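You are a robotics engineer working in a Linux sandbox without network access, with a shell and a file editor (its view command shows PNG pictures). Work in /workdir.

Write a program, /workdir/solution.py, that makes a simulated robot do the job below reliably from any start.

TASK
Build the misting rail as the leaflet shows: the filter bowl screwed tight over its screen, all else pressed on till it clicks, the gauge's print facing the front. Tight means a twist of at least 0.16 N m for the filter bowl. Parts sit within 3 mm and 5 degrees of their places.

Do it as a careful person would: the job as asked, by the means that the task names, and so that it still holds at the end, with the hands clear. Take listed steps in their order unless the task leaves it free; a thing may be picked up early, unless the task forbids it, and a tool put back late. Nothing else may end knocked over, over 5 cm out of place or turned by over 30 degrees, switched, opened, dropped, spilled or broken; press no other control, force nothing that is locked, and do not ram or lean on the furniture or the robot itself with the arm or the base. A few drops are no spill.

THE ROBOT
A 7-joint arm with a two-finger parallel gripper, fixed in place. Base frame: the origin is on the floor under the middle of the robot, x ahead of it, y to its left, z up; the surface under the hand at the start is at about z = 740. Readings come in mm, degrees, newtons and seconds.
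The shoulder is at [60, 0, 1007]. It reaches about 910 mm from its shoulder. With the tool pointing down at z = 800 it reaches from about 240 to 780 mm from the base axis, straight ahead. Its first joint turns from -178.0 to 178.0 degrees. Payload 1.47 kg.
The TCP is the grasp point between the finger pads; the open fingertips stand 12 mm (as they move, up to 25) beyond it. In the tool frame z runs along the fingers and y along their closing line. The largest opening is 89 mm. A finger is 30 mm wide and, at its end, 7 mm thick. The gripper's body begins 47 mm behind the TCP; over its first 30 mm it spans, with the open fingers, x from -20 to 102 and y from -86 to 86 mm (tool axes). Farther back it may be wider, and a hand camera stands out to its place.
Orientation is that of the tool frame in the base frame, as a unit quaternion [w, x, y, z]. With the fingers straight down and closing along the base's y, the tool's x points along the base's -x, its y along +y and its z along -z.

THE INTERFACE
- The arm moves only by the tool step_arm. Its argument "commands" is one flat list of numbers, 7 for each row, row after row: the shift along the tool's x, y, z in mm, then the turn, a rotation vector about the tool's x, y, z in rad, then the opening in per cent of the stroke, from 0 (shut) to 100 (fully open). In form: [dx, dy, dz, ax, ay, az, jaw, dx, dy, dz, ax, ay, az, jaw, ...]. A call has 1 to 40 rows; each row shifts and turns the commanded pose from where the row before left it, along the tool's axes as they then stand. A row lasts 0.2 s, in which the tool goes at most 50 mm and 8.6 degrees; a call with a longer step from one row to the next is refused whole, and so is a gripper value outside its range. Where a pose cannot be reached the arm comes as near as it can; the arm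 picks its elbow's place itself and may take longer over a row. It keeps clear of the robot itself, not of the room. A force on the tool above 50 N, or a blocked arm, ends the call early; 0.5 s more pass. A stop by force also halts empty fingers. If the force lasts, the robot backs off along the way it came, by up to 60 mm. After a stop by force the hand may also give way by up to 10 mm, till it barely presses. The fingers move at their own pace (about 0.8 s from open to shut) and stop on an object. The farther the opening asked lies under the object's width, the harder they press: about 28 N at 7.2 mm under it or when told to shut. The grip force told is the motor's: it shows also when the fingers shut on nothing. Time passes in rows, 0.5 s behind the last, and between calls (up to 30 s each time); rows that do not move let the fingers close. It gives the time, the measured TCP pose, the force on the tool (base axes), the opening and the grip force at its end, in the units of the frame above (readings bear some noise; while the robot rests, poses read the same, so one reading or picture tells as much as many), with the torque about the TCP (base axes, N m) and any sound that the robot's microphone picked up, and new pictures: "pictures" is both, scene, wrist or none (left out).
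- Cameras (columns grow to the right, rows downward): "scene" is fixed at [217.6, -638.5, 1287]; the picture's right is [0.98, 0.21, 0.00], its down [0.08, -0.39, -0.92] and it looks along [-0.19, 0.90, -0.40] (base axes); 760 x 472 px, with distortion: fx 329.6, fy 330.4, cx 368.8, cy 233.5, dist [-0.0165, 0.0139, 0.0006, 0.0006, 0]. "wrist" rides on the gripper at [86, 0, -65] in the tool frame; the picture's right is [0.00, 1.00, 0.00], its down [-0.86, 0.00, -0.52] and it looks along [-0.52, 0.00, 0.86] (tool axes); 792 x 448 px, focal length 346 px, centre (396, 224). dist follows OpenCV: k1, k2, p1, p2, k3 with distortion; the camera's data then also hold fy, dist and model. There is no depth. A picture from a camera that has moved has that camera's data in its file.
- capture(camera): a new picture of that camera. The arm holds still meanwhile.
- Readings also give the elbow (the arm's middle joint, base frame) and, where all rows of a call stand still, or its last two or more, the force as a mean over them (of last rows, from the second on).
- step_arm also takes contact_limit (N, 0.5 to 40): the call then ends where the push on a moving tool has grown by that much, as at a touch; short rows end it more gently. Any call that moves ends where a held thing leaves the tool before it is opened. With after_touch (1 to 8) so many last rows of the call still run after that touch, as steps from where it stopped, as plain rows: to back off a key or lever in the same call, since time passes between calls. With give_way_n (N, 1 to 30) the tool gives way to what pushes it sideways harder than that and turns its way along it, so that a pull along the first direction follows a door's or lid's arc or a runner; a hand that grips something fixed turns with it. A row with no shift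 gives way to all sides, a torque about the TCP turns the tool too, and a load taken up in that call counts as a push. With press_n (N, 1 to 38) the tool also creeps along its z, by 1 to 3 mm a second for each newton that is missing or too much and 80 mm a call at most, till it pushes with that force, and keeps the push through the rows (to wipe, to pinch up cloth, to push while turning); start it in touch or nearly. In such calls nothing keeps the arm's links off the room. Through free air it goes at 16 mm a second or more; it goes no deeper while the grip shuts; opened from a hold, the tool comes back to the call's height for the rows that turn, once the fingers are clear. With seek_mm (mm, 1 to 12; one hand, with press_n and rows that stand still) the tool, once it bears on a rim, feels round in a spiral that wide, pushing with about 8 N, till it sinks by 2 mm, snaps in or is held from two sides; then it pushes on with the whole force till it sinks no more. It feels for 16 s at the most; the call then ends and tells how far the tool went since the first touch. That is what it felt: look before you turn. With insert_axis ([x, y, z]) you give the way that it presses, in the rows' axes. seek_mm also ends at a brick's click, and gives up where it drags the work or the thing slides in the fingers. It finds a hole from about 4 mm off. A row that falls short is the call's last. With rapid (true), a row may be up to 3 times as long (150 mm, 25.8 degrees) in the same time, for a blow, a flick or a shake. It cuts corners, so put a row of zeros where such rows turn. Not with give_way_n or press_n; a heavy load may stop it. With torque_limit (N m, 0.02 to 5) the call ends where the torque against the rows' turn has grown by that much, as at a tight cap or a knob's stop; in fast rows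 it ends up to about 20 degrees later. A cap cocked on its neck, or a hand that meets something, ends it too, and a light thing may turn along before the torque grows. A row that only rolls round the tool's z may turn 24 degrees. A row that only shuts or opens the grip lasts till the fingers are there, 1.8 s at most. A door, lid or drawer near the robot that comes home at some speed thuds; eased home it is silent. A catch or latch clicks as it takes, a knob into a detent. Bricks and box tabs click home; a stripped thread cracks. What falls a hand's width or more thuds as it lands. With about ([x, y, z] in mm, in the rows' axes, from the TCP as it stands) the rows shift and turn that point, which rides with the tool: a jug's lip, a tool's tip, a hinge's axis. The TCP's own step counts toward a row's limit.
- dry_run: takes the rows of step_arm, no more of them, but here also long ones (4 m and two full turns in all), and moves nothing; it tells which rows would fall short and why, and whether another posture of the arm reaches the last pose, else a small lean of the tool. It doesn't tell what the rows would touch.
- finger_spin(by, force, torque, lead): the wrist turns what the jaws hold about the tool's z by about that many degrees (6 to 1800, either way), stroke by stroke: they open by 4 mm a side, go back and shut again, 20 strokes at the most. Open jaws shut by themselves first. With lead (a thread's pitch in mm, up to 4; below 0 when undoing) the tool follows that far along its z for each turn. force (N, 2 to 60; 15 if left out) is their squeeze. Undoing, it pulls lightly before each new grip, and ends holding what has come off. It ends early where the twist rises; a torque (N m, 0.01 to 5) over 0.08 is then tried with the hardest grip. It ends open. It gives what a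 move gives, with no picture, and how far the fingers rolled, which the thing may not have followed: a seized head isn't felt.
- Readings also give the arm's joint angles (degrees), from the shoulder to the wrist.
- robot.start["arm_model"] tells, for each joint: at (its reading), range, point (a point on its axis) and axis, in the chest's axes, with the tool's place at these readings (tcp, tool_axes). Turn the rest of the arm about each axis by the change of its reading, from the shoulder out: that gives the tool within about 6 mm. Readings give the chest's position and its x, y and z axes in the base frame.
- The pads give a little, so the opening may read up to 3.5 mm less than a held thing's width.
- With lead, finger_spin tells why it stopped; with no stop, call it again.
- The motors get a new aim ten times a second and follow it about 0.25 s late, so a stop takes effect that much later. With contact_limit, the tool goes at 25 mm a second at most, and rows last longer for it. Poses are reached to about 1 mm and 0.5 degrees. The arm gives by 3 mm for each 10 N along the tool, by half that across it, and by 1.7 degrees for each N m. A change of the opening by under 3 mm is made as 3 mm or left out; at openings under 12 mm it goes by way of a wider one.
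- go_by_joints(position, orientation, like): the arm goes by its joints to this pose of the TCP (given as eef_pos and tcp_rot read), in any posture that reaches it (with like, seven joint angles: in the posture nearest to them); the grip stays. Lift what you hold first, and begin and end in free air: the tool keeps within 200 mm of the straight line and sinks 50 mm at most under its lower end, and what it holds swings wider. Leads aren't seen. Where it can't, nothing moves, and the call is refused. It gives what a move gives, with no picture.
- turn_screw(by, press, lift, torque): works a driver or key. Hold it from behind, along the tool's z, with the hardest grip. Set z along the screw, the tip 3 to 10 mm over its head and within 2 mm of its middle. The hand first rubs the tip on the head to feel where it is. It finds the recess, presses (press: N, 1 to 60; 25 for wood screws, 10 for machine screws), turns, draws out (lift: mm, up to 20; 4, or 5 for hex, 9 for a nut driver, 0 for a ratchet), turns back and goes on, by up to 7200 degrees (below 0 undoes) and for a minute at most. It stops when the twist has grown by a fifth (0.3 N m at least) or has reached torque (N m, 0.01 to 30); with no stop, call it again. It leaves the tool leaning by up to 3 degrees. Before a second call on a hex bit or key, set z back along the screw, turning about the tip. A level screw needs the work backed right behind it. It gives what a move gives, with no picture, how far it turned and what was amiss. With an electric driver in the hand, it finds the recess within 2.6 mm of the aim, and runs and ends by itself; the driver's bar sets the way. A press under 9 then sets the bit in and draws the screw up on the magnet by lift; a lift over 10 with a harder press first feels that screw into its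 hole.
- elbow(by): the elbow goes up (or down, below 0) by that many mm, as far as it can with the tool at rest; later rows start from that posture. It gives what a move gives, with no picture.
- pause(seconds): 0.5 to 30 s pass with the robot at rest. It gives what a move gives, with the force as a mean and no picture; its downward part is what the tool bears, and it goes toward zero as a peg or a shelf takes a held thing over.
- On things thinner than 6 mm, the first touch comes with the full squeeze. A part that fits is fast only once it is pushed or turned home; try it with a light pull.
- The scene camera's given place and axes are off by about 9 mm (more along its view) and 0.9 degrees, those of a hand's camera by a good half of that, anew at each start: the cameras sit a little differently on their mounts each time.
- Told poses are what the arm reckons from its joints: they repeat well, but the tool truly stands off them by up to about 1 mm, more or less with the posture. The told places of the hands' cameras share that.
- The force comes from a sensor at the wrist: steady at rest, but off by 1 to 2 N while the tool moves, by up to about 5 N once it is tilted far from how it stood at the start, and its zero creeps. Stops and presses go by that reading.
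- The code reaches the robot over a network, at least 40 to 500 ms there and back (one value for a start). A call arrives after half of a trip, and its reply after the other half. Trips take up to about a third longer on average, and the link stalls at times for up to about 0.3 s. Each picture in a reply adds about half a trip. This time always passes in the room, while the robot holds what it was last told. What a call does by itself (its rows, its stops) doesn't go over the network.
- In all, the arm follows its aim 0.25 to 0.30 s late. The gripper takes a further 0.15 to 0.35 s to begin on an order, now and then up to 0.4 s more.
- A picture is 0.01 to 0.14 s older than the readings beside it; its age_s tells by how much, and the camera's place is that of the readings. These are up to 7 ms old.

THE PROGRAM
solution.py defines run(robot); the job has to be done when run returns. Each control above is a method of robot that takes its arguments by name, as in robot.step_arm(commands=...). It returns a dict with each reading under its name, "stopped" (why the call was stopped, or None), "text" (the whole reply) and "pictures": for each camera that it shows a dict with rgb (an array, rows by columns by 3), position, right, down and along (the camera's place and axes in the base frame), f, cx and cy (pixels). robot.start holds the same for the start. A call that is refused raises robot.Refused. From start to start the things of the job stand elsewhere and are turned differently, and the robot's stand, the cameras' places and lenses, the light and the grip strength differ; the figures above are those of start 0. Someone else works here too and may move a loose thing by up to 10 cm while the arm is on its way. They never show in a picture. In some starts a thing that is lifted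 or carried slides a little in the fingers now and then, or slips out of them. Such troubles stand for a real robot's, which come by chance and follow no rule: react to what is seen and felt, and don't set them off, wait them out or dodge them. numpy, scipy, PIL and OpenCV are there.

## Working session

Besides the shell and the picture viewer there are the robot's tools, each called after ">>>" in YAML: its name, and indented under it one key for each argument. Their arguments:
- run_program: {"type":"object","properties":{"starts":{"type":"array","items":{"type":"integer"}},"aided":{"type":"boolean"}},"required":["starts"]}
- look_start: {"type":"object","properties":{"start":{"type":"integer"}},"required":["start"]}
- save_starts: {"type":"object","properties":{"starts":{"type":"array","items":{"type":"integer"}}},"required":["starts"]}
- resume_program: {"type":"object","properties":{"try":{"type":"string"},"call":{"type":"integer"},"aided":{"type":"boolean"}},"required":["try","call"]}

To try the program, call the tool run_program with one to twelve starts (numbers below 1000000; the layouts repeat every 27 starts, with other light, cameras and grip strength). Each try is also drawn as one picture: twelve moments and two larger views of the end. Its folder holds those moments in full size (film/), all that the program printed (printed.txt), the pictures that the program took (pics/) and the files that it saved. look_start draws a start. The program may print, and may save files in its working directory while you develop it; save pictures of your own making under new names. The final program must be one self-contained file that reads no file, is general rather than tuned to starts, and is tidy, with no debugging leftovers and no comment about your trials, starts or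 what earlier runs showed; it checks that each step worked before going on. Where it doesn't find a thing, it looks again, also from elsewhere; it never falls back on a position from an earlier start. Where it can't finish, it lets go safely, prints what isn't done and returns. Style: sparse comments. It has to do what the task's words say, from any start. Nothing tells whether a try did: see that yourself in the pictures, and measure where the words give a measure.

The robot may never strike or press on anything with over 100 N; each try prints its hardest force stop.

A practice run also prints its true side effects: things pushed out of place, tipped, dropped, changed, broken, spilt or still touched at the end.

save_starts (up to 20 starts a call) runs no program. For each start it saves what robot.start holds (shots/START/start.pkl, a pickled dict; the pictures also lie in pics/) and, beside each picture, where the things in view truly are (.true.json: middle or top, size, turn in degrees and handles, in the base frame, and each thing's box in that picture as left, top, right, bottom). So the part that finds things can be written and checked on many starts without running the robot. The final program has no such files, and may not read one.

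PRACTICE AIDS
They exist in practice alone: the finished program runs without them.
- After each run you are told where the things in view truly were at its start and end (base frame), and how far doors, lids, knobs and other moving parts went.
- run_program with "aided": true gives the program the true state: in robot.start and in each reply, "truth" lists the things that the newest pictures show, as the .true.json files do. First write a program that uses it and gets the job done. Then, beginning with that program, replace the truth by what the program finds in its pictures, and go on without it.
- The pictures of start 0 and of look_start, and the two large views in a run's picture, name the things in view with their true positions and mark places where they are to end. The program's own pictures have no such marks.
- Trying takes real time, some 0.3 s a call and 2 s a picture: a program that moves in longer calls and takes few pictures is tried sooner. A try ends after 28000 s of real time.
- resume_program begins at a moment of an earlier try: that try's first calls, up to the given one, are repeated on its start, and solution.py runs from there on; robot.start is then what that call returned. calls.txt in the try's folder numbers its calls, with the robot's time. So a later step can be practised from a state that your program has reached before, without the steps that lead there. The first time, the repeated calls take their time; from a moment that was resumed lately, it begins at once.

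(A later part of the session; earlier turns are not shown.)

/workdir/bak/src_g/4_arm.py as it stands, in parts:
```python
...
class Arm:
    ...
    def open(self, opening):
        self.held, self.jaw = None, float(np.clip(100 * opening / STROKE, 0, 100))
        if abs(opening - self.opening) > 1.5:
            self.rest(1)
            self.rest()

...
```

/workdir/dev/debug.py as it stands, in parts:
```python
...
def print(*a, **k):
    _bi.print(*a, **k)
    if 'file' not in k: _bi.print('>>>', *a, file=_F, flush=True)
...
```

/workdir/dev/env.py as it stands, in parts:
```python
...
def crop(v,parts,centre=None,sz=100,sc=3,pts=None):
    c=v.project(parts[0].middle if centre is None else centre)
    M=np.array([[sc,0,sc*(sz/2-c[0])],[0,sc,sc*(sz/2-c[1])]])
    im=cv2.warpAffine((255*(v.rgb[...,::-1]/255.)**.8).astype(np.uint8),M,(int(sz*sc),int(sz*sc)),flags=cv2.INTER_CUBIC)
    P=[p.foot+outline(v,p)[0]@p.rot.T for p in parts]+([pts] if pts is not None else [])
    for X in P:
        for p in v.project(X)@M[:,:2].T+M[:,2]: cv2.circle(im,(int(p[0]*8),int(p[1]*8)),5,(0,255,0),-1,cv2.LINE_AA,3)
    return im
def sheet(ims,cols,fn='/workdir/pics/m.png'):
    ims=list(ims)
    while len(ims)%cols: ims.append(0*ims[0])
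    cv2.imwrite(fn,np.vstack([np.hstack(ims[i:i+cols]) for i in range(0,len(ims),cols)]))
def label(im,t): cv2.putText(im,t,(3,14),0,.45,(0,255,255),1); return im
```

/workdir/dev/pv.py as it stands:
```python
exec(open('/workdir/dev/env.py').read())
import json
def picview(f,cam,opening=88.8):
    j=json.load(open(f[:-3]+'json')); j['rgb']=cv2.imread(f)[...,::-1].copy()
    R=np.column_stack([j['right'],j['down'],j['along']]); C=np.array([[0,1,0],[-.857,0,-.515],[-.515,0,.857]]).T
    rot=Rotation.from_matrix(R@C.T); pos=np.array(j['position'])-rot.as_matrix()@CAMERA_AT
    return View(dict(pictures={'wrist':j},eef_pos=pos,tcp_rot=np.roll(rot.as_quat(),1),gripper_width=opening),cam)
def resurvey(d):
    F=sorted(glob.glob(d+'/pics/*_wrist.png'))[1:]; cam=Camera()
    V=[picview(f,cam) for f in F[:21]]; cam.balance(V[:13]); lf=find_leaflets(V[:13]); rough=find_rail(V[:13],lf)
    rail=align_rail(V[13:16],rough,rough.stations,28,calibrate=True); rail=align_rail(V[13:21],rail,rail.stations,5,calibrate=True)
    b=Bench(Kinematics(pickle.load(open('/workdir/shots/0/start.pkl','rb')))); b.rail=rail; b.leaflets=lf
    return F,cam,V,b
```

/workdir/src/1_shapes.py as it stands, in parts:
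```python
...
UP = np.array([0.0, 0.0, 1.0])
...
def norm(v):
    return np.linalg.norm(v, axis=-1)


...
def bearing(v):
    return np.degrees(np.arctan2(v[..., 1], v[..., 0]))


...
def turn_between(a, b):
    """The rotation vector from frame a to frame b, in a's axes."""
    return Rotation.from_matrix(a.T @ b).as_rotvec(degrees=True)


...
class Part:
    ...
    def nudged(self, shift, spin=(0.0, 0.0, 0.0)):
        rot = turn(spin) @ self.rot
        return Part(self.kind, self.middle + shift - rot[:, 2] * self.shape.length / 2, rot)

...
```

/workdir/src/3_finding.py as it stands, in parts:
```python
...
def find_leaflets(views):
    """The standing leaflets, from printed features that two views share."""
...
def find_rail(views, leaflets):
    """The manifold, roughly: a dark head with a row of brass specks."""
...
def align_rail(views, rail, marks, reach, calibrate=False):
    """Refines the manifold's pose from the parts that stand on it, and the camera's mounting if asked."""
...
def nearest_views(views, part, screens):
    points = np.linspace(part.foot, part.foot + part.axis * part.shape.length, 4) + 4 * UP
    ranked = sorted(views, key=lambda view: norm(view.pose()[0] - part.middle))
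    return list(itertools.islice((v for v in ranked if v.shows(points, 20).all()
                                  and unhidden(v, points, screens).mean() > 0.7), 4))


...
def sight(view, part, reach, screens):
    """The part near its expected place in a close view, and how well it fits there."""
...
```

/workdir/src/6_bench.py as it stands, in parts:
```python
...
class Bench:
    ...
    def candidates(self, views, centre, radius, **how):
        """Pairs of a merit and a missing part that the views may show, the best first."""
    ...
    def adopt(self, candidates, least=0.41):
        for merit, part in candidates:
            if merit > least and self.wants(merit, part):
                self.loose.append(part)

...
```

View /workdir/pics/m.png

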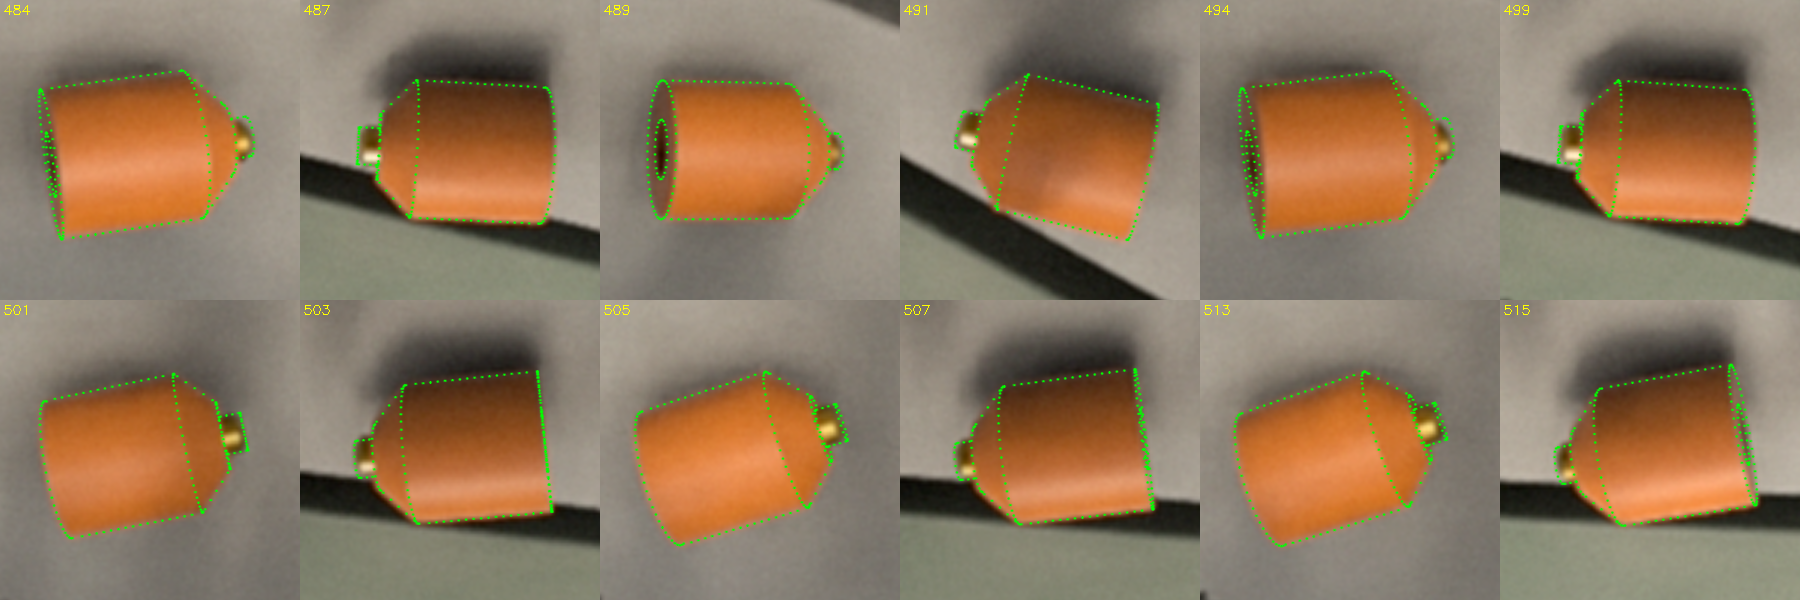

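```bash
cd /workdir && cat > dev/t38.py <<'EOF'
exec(open('/workdir/dev/pv.py').read())
F,cam,V,b=resurvey('/workdir/runs/063_start306'); full=cam.mount.copy(); cam.mount=np.zeros(6)
rough=find_rail(V[:13],find_leaflets(V[:13])); b.rail=align_rail(V[13:16],rough,rough.stations,28,calibrate=True); print(cam.mount,full)
for v in V[12:21]: print(v.told_pos.round())
b.adopt(b.candidates(V[:18],b.rail.origin,750))
p=min(b.loose,key=lambda p:norm(p.middle-[629,-132,750])); print(p.middle,bearing(p.axis)); ims=[label(crop(v,[p],sz=60,sc=5),'survey') for v in nearest_views(V[:18],p,[])]
cam.mount=full
for p in [p]+[p.nudged(0.,s*UP) for s in (90,)]:
  for f in F[-50:-46]:
    v=picview(f,cam,32); m,q=sight(v,p,14,[])
    print(f[-13:-10],f'{m:.2f}',q.middle,round(bearing(q.axis)),'turn',round(norm(turn_between(q.rot,p.rot))),'move',round(norm(q.middle-p.middle),1),'hand yaw',round(bearing(v.tool_rot[:,0]))); ims.append(label(crop(v,[q]),f[-13:-10])); p=q
sheet(ims,6)
EOF
python3 dev/t38.py
```

```text
[-6.5  -7.79  3.29 -0.16 -0.15  0.52] [-6.94 -8.45  3.7  -0.29 -0.09  0.31]
[ 612.  -98. 1249.]
[ 766.   46. 1034.]
[ 631.  270. 1012.]
[ 670.    4. 1012.]
[ 536.  128. 1078.]
[ 642.  310. 1054.]
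[737. 222. 926.]
[779.  -9. 939.]
[672. 205. 925.]
[ 631.51 -135.04  750.  ] -70.43634508429786
484 0.39 [ 629.78 -127.93  750.  ] 113 turn 177 move 7.3 hand yaw -73
487 0.39 [ 634.02 -133.56  750.  ] -63 turn 176 move 7.0 hand yaw 113
489 0.40 [ 630.28 -133.24  750.  ] 119 turn 178 move 3.7 hand yaw -63
491 0.46 [ 633.71 -133.93  750.  ] -68 turn 173 move 3.5 hand yaw 119
484 0.62 [ 629.25 -133.66  750.  ] -161 turn 179 move 2.6 hand yaw -73
487 0.73 [ 628.28 -133.26  750.  ] -162 turn 1 move 1.1 hand yaw 113
489 0.63 [ 628.98 -133.19  750.  ] -161 turn 1 move 0.7 hand yaw -63
491 0.74 [ 628.85 -133.33  750.  ] -160 turn 1 move 0.2 hand yaw 119
```

View /workdir/pics/m.png

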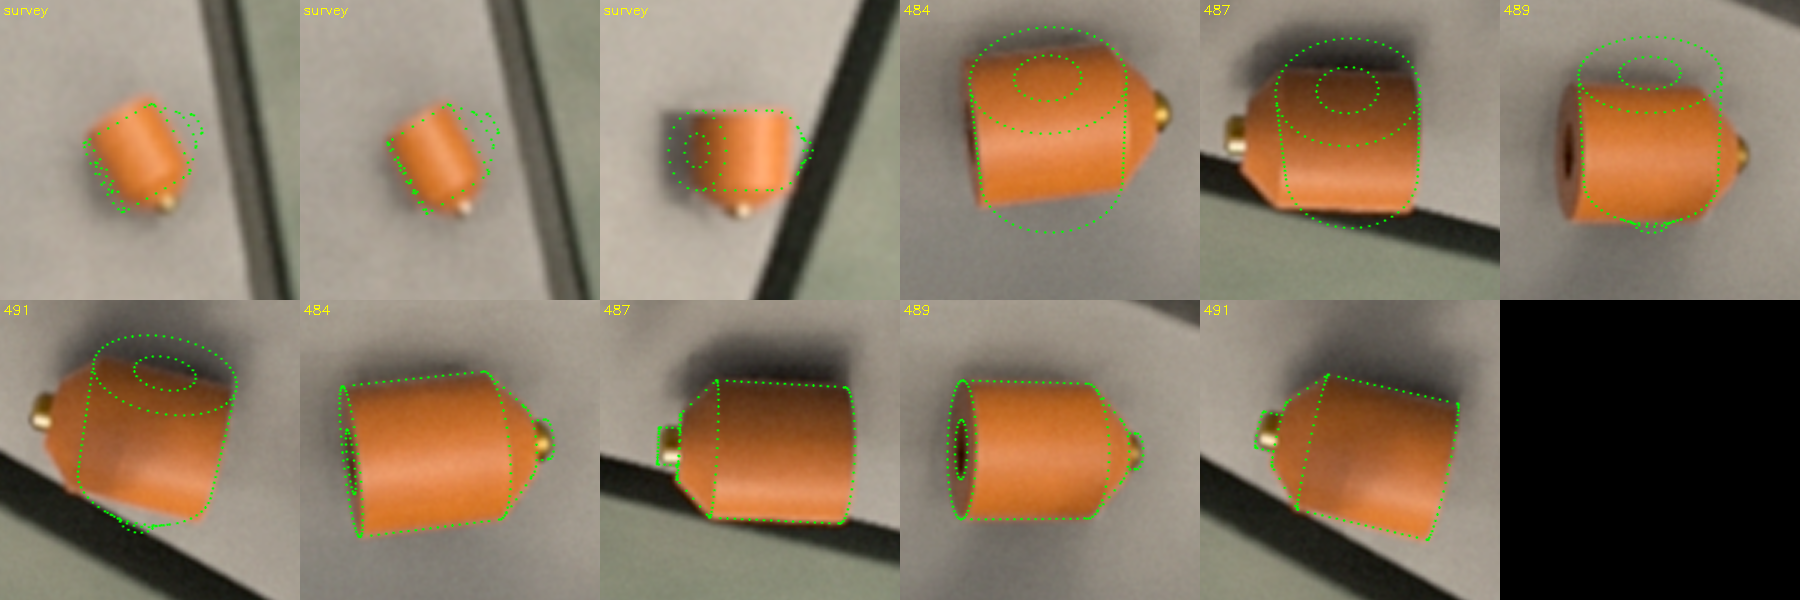

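```bash
cd /workdir && cat src/3_finding.py
```

```text
# How steeply a part's axis rises when it has tipped over onto two of its rims.
TIPPED = {'valve wheel': 27.0, 'pressure gauge': 36.0, 'orange nozzle': -44.0, 'blue nozzle': -44.0}


class Ground:
    """Views merged into maps of a level plane."""

    CELL, REACH = 3.0, 960.0

    def __init__(self, views, height, screens=()):
        line = np.arange(-self.REACH, self.REACH, self.CELL)
        self.points = np.stack([*np.meshgrid(line, line, indexing='ij'), np.full((len(line),) * 2, height)], -1)
        flat = self.points.reshape(-1, 3)
        inside = np.flatnonzero((norm(flat[:, :2]) < self.REACH) & (norm(flat[:, :2]) > 240))
        self.lookups, count = [], np.zeros(len(flat))
        for view in views:
            pixels = view.project(flat[inside])
            near = ((pixels > 0) & (pixels < view.size)).all(1) & (norm(flat[inside] - view.pose()[0]) < 800)
            cells, pixels = inside[near], pixels[near]
            shown = view.shows(flat[cells]) & (view.pick(silhouette(view, screens), pixels) == 0)
            self.lookups.append((view, np.int32(cells[shown]), np.int16(np.rint(pixels[shown]))))
            count[cells[shown]] += 1
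        self.count = count.reshape(self.points.shape[:2])

    def merged(self, name):
        total = np.zeros(self.count.size, np.float32)
        for view, cells, pixels in self.lookups:
            total[cells] += view.sample(name, pixels)
        return total.reshape(self.count.shape) / np.maximum(self.count, 1)

    def blobs(self, level, size, least, most):
        """The middles of the strongest blobs of about that size."""
        spread = size / self.CELL / 3
        response = cv2.GaussianBlur(level, (0, 0), spread) - cv2.GaussianBlur(level, (0, 0), 2.5 * spread)
        peaks = (response == ndimage.maximum_filter(response, 5)) & (response > least)
        return self.points[peaks][np.argsort(-response[peaks])[:most]]


def silhouette(view, blocks):
    mask = np.zeros(view.size[::-1], np.uint8)
    pos, rot = view.pose()
    for block in blocks:
        corners = block.corners()
        points = np.vstack([np.linspace(a, b, 6) for a, b in itertools.combinations(corners, 2)])
        points = points[(points - pos) @ rot[:, 2] > 30]
        if len(points) > 2:
            cv2.fillConvexPoly(mask, cv2.convexHull(np.int32(view.project(points))), 1)
    return mask


def agreement(views, leaflet):
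    """How well the views agree on what is printed on the leaflet's face (0 to 1)."""
    across, up = np.meshgrid(np.arange(-200.0, 200.0, 4.0), np.arange(10.0, 290.0, 4.0))
    points = leaflet.origin + np.stack([across, 0 * up, up], -1) @ leaflet.rot.T
    prints = []
    for view in views:
        grey = view.sample('smooth', view.project(points)).mean(2)
        detail = np.tanh((cv2.GaussianBlur(grey, (0, 0), 1.5) - cv2.GaussianBlur(grey, (0, 0), 5)) / 4)
        prints.append((detail * view.shows(points)).ravel())
    prints, pairs = np.array(prints), np.triu_indices(len(views), 1)
    product, power = prints @ prints.T, (prints * prints) @ (prints != 0).T
    return product[pairs].sum() / (np.sqrt(power * power.T)[pairs].sum() + 1e-6)


def find_leaflets(views):
    """The standing leaflets, from printed features that two views share."""
    sift, features, points = cv2.SIFT_create(contrastThreshold=0.02), [], [np.zeros((0, 3))]
    for view in views:
        keys, codes = sift.detectAndCompute(np.uint8(np.clip(view.map('smooth').mean(2), 0, 255)), None)
        if len(keys) > 2:
            features.append((view.pose()[0], unit(view.rays(np.array([k.pt for k in keys]))), codes))
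    for (a, rays_a, codes_a), (b, rays_b, codes_b) in itertools.combinations(features, 2):
        if not 60 < norm(a - b) < 330:
            continue
        pairs = np.array([(m.queryIdx, m.trainIdx) for m, n in cv2.BFMatcher().knnMatch(codes_a, codes_b, k=2)
                          if m.distance < 0.75 * n.distance], int).reshape(-1, 2)
        ray_a, ray_b = rays_a[pairs[:, 0]], rays_b[pairs[:, 1]]
        across = np.cross(ray_a, ray_b)
        square = (across * across).sum(1) + 1e-9
        on_a = a + ray_a * ((np.cross(b - a, ray_b) * across).sum(1) / square)[:, None]
        on_b = b + ray_b * ((np.cross(b - a, ray_a) * across).sum(1) / square)[:, None]
        points.append((on_a + on_b)[(norm(on_a - on_b) < 8) & (square > 0.02)] / 2)
    points = np.vstack(points)
    points = points[(points[:, 2] > BENCH + 10) & (points[:, 2] < BENCH + 280) & (norm(points[:, :2]) < 1250)]
    points = np.unique(np.round(points / 8), axis=0) * 8

    leaflets, xs, ys = [], np.arange(-1300, 1300, 20), np.arange(200, 1300, 4)
    while len(points) > 25 and len(leaflets) < 3:
        best = (0,)
        for yaw in range(0, 360, 2):
            rot = turn(yaw * UP) @ turn([-27.0, 0.0, 0.0])
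            local = (points - BENCH * UP) @ rot
            votes = np.histogram2d(local[:, 0], local[:, 1], (xs, ys))[0]
            votes = cv2.boxFilter(votes, -1, (5, 21), normalize=False, borderType=cv2.BORDER_CONSTANT)
            i, j = np.unravel_index(votes.argmax(), votes.shape)
            if votes[i, j] > best[0]:
                on = (abs(local[:, 0] - xs[i] - 10) < 215) & (abs(local[:, 1] - ys[j] - 2) < 12)
                best = votes[i, j], rot, local, on
        if best[0] < 25:
            break
        _, rot, local, on = best
        slope = np.polyfit(local[on, 0], local[on, 1], 1)[0]
        rot = turn(np.degrees(slope) / rot[2, 2] * UP) @ rot
        local = (points - BENCH * UP) @ rot
        left, right = np.percentile(local[on, 0], (0.5, 99.5))
        half = 210 + max(420 - (right - left), 0) / 2
        face = np.median(local[on, 1])
        origin = BENCH * UP + rot @ [(left + right) / 2, face, -face * rot[2, 1] / rot[2, 2]]
        leaflet = Block(origin, rot, (-half, -3, 0), (half, 12, 300))
        stand = Block(origin, turn(bearing(rot[:, 0]) * UP), (-half, 50, 0), (half, 195, 100))
        large = np.ptp(points[on, 2]) > 70 and right - left > 150
        if large and agreement(views, leaflet) > (0.55 if leaflets else 0.3):
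            leaflets.append((leaflet, stand))
        points = points[leaflet.distance(points) > 40]
    return [block for pair in leaflets for block in pair]


def find_rail(views, leaflets):
    """The manifold, roughly: a dark head with a row of brass specks."""
    ground = Ground(views, RAIL_TOP + 7, leaflets)
    heads = ground.blobs(ground.merged('odd') * ground.merged('dark'), 26, 0.02, 80)
    yaws, along = np.arange(0.0, 360.0, 1.5), np.array(STATIONS[1:]) - STATIONS[0]
    spots = heads[:, None, None] + heading(yaws)[:, None] * np.r_[along, along - 21][:, None]
    # Till the camera's mounting is known, each picture may be off by some pixels.
    shifts = [(np.zeros(2), 1.0)] + [(4 * way[:2], 0.85) for way in heading(np.arange(0.0, 360.0, 60.0))]
    total, count = np.zeros((len(heads), len(yaws), 6)), 0.5
    for view in views:
        shown, pixels = view.shows(spots), view.project(spots)
        specks = np.array([weight * shown * view.sample('speck', pixels + shift) for shift, weight in shifts])
        rows = specks[..., :6] - specks[..., 6:]
        total += np.take_along_axis(rows, rows.sum(-1, keepdims=True).argmax(0)[None], 0)[0]
        count += shown[..., :6]
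    merit = np.sqrt((total / count).clip(0)).mean(-1) ** 2
    if merit.max(initial=0) < 0.2:
        return None
    head, yaw = np.unravel_index(merit.argmax(), merit.shape)
    return Rail(*(heads[head] - STATIONS[0] * heading(yaws[yaw]))[:2], yaws[yaw])


def sightings(view, parts, reach):
    """Where a row of parts shows: index, pixel and merit. Neighbours look alike, so a long shift has to suit all."""
    def near(offset):
        found = [(i, *match(view, part.nudged(offset), min(reach, 10))) for i, part in enumerate(parts)]
        return [(i, view.project(parts[i].middle + offset) + shift, merit)
                for i, merit, shift in found if merit and merit > 0.3]

    offsets = [slid(view, part, match(view, part, reach)[1]).foot - part.foot for part in parts if reach > 10]
    return max(map(near, [0.0] + offsets), key=lambda found: sum(merit for _, _, merit in found))


def align_rail(views, rail, marks, reach, calibrate=False):
    """Refines the manifold's pose from the parts that stand on it, and the camera's mounting if asked."""
    camera, marks = views[0].camera, [mark.within(rail.origin, rail.rot) for mark in marks]
    spread = np.array([8, 8, 3] + ([6, 6, 6, 0.8, 0.8, 0.8] if calibrate else []))
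    pose, mount, before, x = rail.pose, camera.mount, camera.mount, np.zeros(len(spread))

    def model(x):
        origin, rot = np.array([*(pose[:2] + x[:2]), RAIL_TOP]), turn((pose[2] + x[2]) * UP)
        return [mark.carried(origin, rot) for mark in marks], mount + (x[3:] if calibrate else 0)

    def errors(x):
        parts, eye = model(x)
        return np.concatenate([merit * (view.project(parts[i].middle, eye) - pixel)
                               for view, i, pixel, merit in sights] + [0.3 * x / spread])

    for search in (reach, 4):
        sights = [(view, *found) for view in views for found in sightings(view, model(0 * x)[0], search)]
        askew = norm(mount[:3]) > 32 or norm(mount[3:]) > 3
        if askew or len(sights) < len(spread) or len({sight[1] for sight in sights}) < 3:
            camera.mount = before
            return None
        x = least_squares(errors, 0 * x, loss='soft_l1', f_scale=3.0).x
        x = least_squares(errors, x, loss='cauchy', f_scale=0.7).x
        pose, mount = pose + x[:3], model(x)[1]
        camera.mount = mount
    x = fit(views, model, spread, (3, 2, 1.5))
    camera.mount = model(x)[1]
    return Rail(*(pose + x[:3]))


def nearest_views(views, part, screens):
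    points = np.linspace(part.foot, part.foot + part.axis * part.shape.length, 4) + 4 * UP
    ranked = sorted(views, key=lambda view: norm(view.pose()[0] - part.middle))
    return list(itertools.islice((v for v in ranked if v.shows(points, 20).all()
                                  and unhidden(v, points, screens).mean() > 0.7), 4))


def rate(views, part, screens=(), slack=1.5):
    merits = [match(view, part, slack, screens)[0] for view in views]
    merits = [merit for merit in merits if merit is not None]
    return np.mean(merits) if merits else 0.0


def rests(kind, spot, unusual):
    """The ways in which a part may rest on a spot; the kit comes in the usual ones."""
    upright, level = [UP], list(heading(np.arange(0.0, 360.0, 10 if 'riser' in kind else 20)))
    if unusual:
        overturned = [-UP] if SHAPES[kind].radius > 15 else []
        tipped = [turn(TIPPED[kind] * np.cross(axis, UP)) @ axis for axis in level if kind in TIPPED]
        axes = upright + level + overturned + tipped
    else:
        axes = level if 'nozzle' in kind else upright + level if 'bowl' in kind else [] if 'riser' in kind else upright
    return [resting(kind, spot, axis, spot[2]) for axis in axes]


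def propped(views, part, seen_in):
    """The part lifted and tilted, as where it lies on something, while it looks the same in one of the views."""
    ray = unit(seen_in.pose()[0] - part.middle)
    across = unit(np.cross(part.axis, ray))
    guesses = [part.nudged(lift * ray / ray[2], tilt * across)
               for lift in (0, 6, 12, 20, 28, 36) for tilt in (-40, -24, -12, 0, 12, 24, 40)]
    start = max(guesses, key=lambda guess: rate(views, guess, slack=3))

    def model(x):
        return [start.nudged(x[:3], x[3:])], None
    return model(fit(views, model, (5, 5, 5, 10, 10, 10), (5, 4, 3, 2)))[0][0]


def right_way_round(views, part):
    """A lying bowl as it is or end for end about its collar, which only its faint clear wall tells apart."""
    def wall(bowl):
        support = []
        for view in views:
            points, tangents, _ = outline(view, bowl)
            side = (points[:, 2] > bowl.shape.clear_from + 2) & (np.abs(tangents[:, 2]) > 0.9)
            if side.sum() > 3:
                support.append(traced(view, bowl, points[side], tangents[side], 2)[0].mean())
        return np.mean(support) if support else 0.0

    if 'bowl' not in part.kind or abs(part.axis[2]) > 0.1:
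        return part
    other = part.nudged((part.shape.clear_from - part.shape.length) * part.axis, 180 * UP)
    return settle(views, other, (3, 2)) if wall(other) > wall(part) + 0.1 else part


def best_rest(views, poses, reach, screens, anyhow=False):
    """The pose that fits the views best once it is shifted and refined, and its merit."""
    tries = []
    for view, pose in itertools.product(views[:2], poses):
        merit, shift = match(view, pose, reach)
        if merit and merit > 0.22:
            tries.append((merit, slid(view, pose, shift), view))
    tries = sorted(tries, key=lambda t: -t[0])[:12]
    likeliest = sorted((part for _, part, _ in tries), key=lambda part: -rate(views, part, slack=2.5))[:3]
    likeliest += [part.nudged(0.0, 180 * UP) for part in likeliest[:1] if abs(part.axis[2]) < 0.1]
    found = [right_way_round(views, settle(views, part, (4, 3, 2))) for part in likeliest]
    rated = [(rate(views, part, screens), part) for part in found]
    if anyhow and len(views) > 1:
        for part in (propped(views, part, view) for merit, part, view in tries[:4] if merit > 0.36):
            if part.lowest > BENCH - 5:
                doubt = 0.05 if gap_to(part, screens) < 3 else 0.2
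                rated.append((rate(views, part, screens) - doubt, part.nudged(max(BENCH - part.lowest, 0) * UP)))
    return max(rated, key=lambda f: f[0], default=(0.0, None))


def find_strip(views, blocks):
    ground = Ground(views, PEG_FOOT, blocks)
    wood = cv2.morphologyEx(np.uint8(ground.merged('wood') > 0.3), cv2.MORPH_CLOSE, np.ones((7, 7)))
    labels, count = ndimage.label(cv2.morphologyEx(wood, cv2.MORPH_OPEN, np.ones((3, 3))))
    strips = []
    for label in range(1, count + 1):
        centre, (long, wide), yaw = cv2.minAreaRect(np.float32(ground.points[labels == label, :2]))
        if abs(max(long, wide) - 182) < 22 and abs(min(long, wide) - 52) < 16:
            strips.append(Strip(centre, yaw + 90 * (wide > long)))
    return min(strips, key=lambda strip: norm(strip.board.origin), default=None)


def lone_spots(views, blocks, unusual):
    """Where something small and without colour may lie."""
    ground, spots = Ground(views, BENCH + 12, blocks), []
    tinted, wood = (0 * ground.count, ground.merged('wood')) if unusual else (ground.merged('tinted'), 0)
    plain = np.maximum(ground.merged('plain'), wood)
    for spot in ground.blobs(ground.merged('odd') * (1 - wood) * (ground.count >= min(2, len(views))), 22, 0.06, 60):
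        away = norm(ground.points - spot)
        around = (away > 30) & (away < 55) & (ground.count > 0)
        if around.any() and plain[around].mean() > 0.5 and tinted[away < 10].mean() < 0.5:
            spots.append(spot)
    return spots


def find_parts(views, kinds, centre, radius, blocks, known, pegs, unusual=False, spots=None):
    """Candidates (merit, part) of these kinds that stand apart from what is known, on likely spots or given ones."""
    screens, whole = blocks + known, Ground(views, BENCH + 12)
    risers = [resting(kind, peg, UP, PEG_FOOT) for peg in pegs for kind in kinds if 'riser' in kind]
    found = [best_rest(nearest_views(views, riser, screens), [riser], 12, screens) for riser in risers]

    @functools.cache
    def likely(colour):
        blobs = whole.blobs(whole.merged(colour), 22, 0.06, 30) if colour else lone_spots(views, blocks, unusual)
        return [blob - 12 * UP for blob in blobs]

    for kind in kinds:
        colour = next((c for c in ('red', 'orange', 'blue') if c in SHAPES[kind].colours), None)
        for spot in spots or likely(colour):
            above = spot + (21 if unusual else 12) * UP
            if norm(spot - centre) > radius or any(solid.distance(above) < 4 for solid in screens):
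                continue
            poses = rests(kind, spot, unusual)
            nearest = nearest_views(views, poses[0], screens) if poses else []
            # One view alone may mislead; it will do only in a search, where a closer look follows.
            if len(nearest) >= (1 if unusual else 2):
                found.append(best_rest(nearest, poses, 6 + 0.35 * SHAPES[kind].length, screens, unusual))
    return [(merit, part) for merit, part in found
            if part and all(solid.distance(part.middle) > 2 for solid in screens)]


class Clutter:
    """Whatever else stands about: the space, up from the bench, that no view shows to be empty."""

    CELL, REACH, LEVELS = 8.0, 1000.0, 15

    def __init__(self, views, known):
        line = np.arange(-self.REACH, self.REACH, self.CELL)
        cells = np.stack([*np.meshgrid(line, line, indexing='ij'), np.full((len(line),) * 2, BENCH)], -1)
        standing = (norm(cells[..., :2]) > 400) & (norm(cells[..., :2]) < self.REACH - 50)
        filled = np.zeros((*standing.shape, self.LEVELS + 3), bool)
        for level in range(1, self.LEVELS):
            points = cells[standing] + level * self.CELL * UP
            odd, count = np.zeros(len(points)), np.zeros(len(points))
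            for view in views:
                shown = np.flatnonzero(view.shows(points) & (norm(points - view.pose()[0]) < 800))
                odd[shown] += view.sample('thing', view.project(points[shown]))
                count[shown] += 1
            solid = (odd >= 3) & (odd > 0.85 * count)
            solid[solid] = np.min([thing.distance(points[solid]) for thing in known], 0) > 16
            filled[standing, level:level + 3] |= solid[:, None]
            standing[standing.copy()] = solid
            standing = ndimage.binary_dilation(standing, np.ones((3, 3)))
        self.field = ndimage.distance_transform_edt(~filled) * self.CELL - self.CELL / 2

    def distance(self, points):
        at = (points - [-self.REACH, -self.REACH, BENCH]) / self.CELL
        inside = np.clip(at, 0, np.array(self.field.shape) - 1)
        field = ndimage.map_coordinates(self.field, inside.reshape(-1, 3).T, order=1)
        return np.hypot(field.reshape(points.shape[:-1]).clip(0), norm(at - inside) * self.CELL)


def read_dial(views, gauge, roughly_known=False):
    """The gauge turned so that its x runs along the print: roughly by the needle, finely by the scale's ticks."""
    angles = np.arange(0.0, 360.0, 0.5)
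    needle, ticks = np.zeros(len(angles)), np.zeros(len(angles))
    for view in views:
        def ring(radii):
            points = gauge.foot + (radii[:, None, None] * heading(angles) + 30 * UP) @ gauge.rot.T
            return view.interpolate('tone', view.project(points)).mean(0)
        needle += ring(np.arange(4.0, 11.5, 0.5))[:, 1]
        ticks -= ring(np.arange(13.8, 16.3, 0.4))[:, 0]
    needle = ndimage.gaussian_filter1d(needle - np.median(needle), 4, mode='wrap')
    ticks = ndimage.gaussian_filter1d(ticks, 2, mode='wrap') - ndimage.gaussian_filter1d(ticks, 16, mode='wrap')
    if needle.max() < 0.08 and not roughly_known:
        raise Trouble("the gauge's print cannot be made out")
    rough = angles[needle.argmax()] - 225 if needle.max() >= 0.08 else 0.0
    scale = sum(np.roll(ticks, round(-2 * tick)) for tick in np.arange(-45, 226, 22.5))
    near = np.abs(wrap(angles - rough)) < 11
    return Part(gauge.kind, gauge.foot, gauge.rot @ turn(angles[near][scale[near].argmax()] * UP))


def sight(view, part, reach, screens):
    """The part near its expected place in a close view, and how well it fits there."""
    if abs(part.axis[2]) > 0.9:
        poses = [part] + [part.nudged(0.0, 180 * part.rot[:, 0])] * ('bowl' in part.kind)
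    else:
        poses = [part.nudged(0.0, spin * UP) for spin in (0, -12, 12, -25, 25, 180, 168, 192)]
    return best_rest([view], poses, reach, screens)


def sight_held(views, held):
    """The part in the fingers, given and told in the tool frame.

    A picture tells little along the line of sight, so the part is only moved across it
    unless it has plainly slid or tipped.
    """
    views, closing = [view.from_tool() for view in views], np.array([0.0, 1.0, 0.0])
    ray = unit(held.middle - views[0].pose()[0])
    ways = np.array([closing, np.cross(closing, ray), ray])

    def refined(start, spread):
        def moved(x):
            return start.nudged(x[:3] @ ways, x[3] * closing)
        return moved(fit(views, lambda x: ([moved(x)], None), spread, (2.5, 2, 1.5)))

    def edges(guess):
        return np.hstack([traced(view, guess, *outline(view, guess)[:2], 1) for view in views])

    def worth(guess):
        # A pose that hides its faint edges matches well, so the length of edge that it accounts for counts more.
        change = np.abs([*ways @ (guess.middle - held.middle), norm(turn_between(held.rot, guess.rot))])
        merit = 0.3 * rate(views, guess) + 0.7 * np.dot(*edges(guess)) / whole
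        return merit - change @ [0.02, 0.005, 0.008, 0.09 / held.shape.length]

    def shifted(start, reach):
        return max((slid(view, start, match(view, start, reach)[1], ways[:2]) for view in views), key=worth)

    whole = edges(held)[1].sum() + 1
    steady = refined(shifted(held, 2), (1, 1, 1e-3, 1e-3))
    slips = [shifted(held.nudged(depth * ray, tip * closing), 10)
             for depth in (-4, 0, 4, 8) for tip in (-36, -24, -12, 0, 12, 24, 36)]
    slipped = max((refined(guess, (1, 1, 1, 2)) for guess in sorted(slips, key=worth)[-3:]), key=worth)
    best = slipped if worth(slipped) > worth(steady) + 0.05 else steady
    return best if rate(views, best) > 0.33 else held
```

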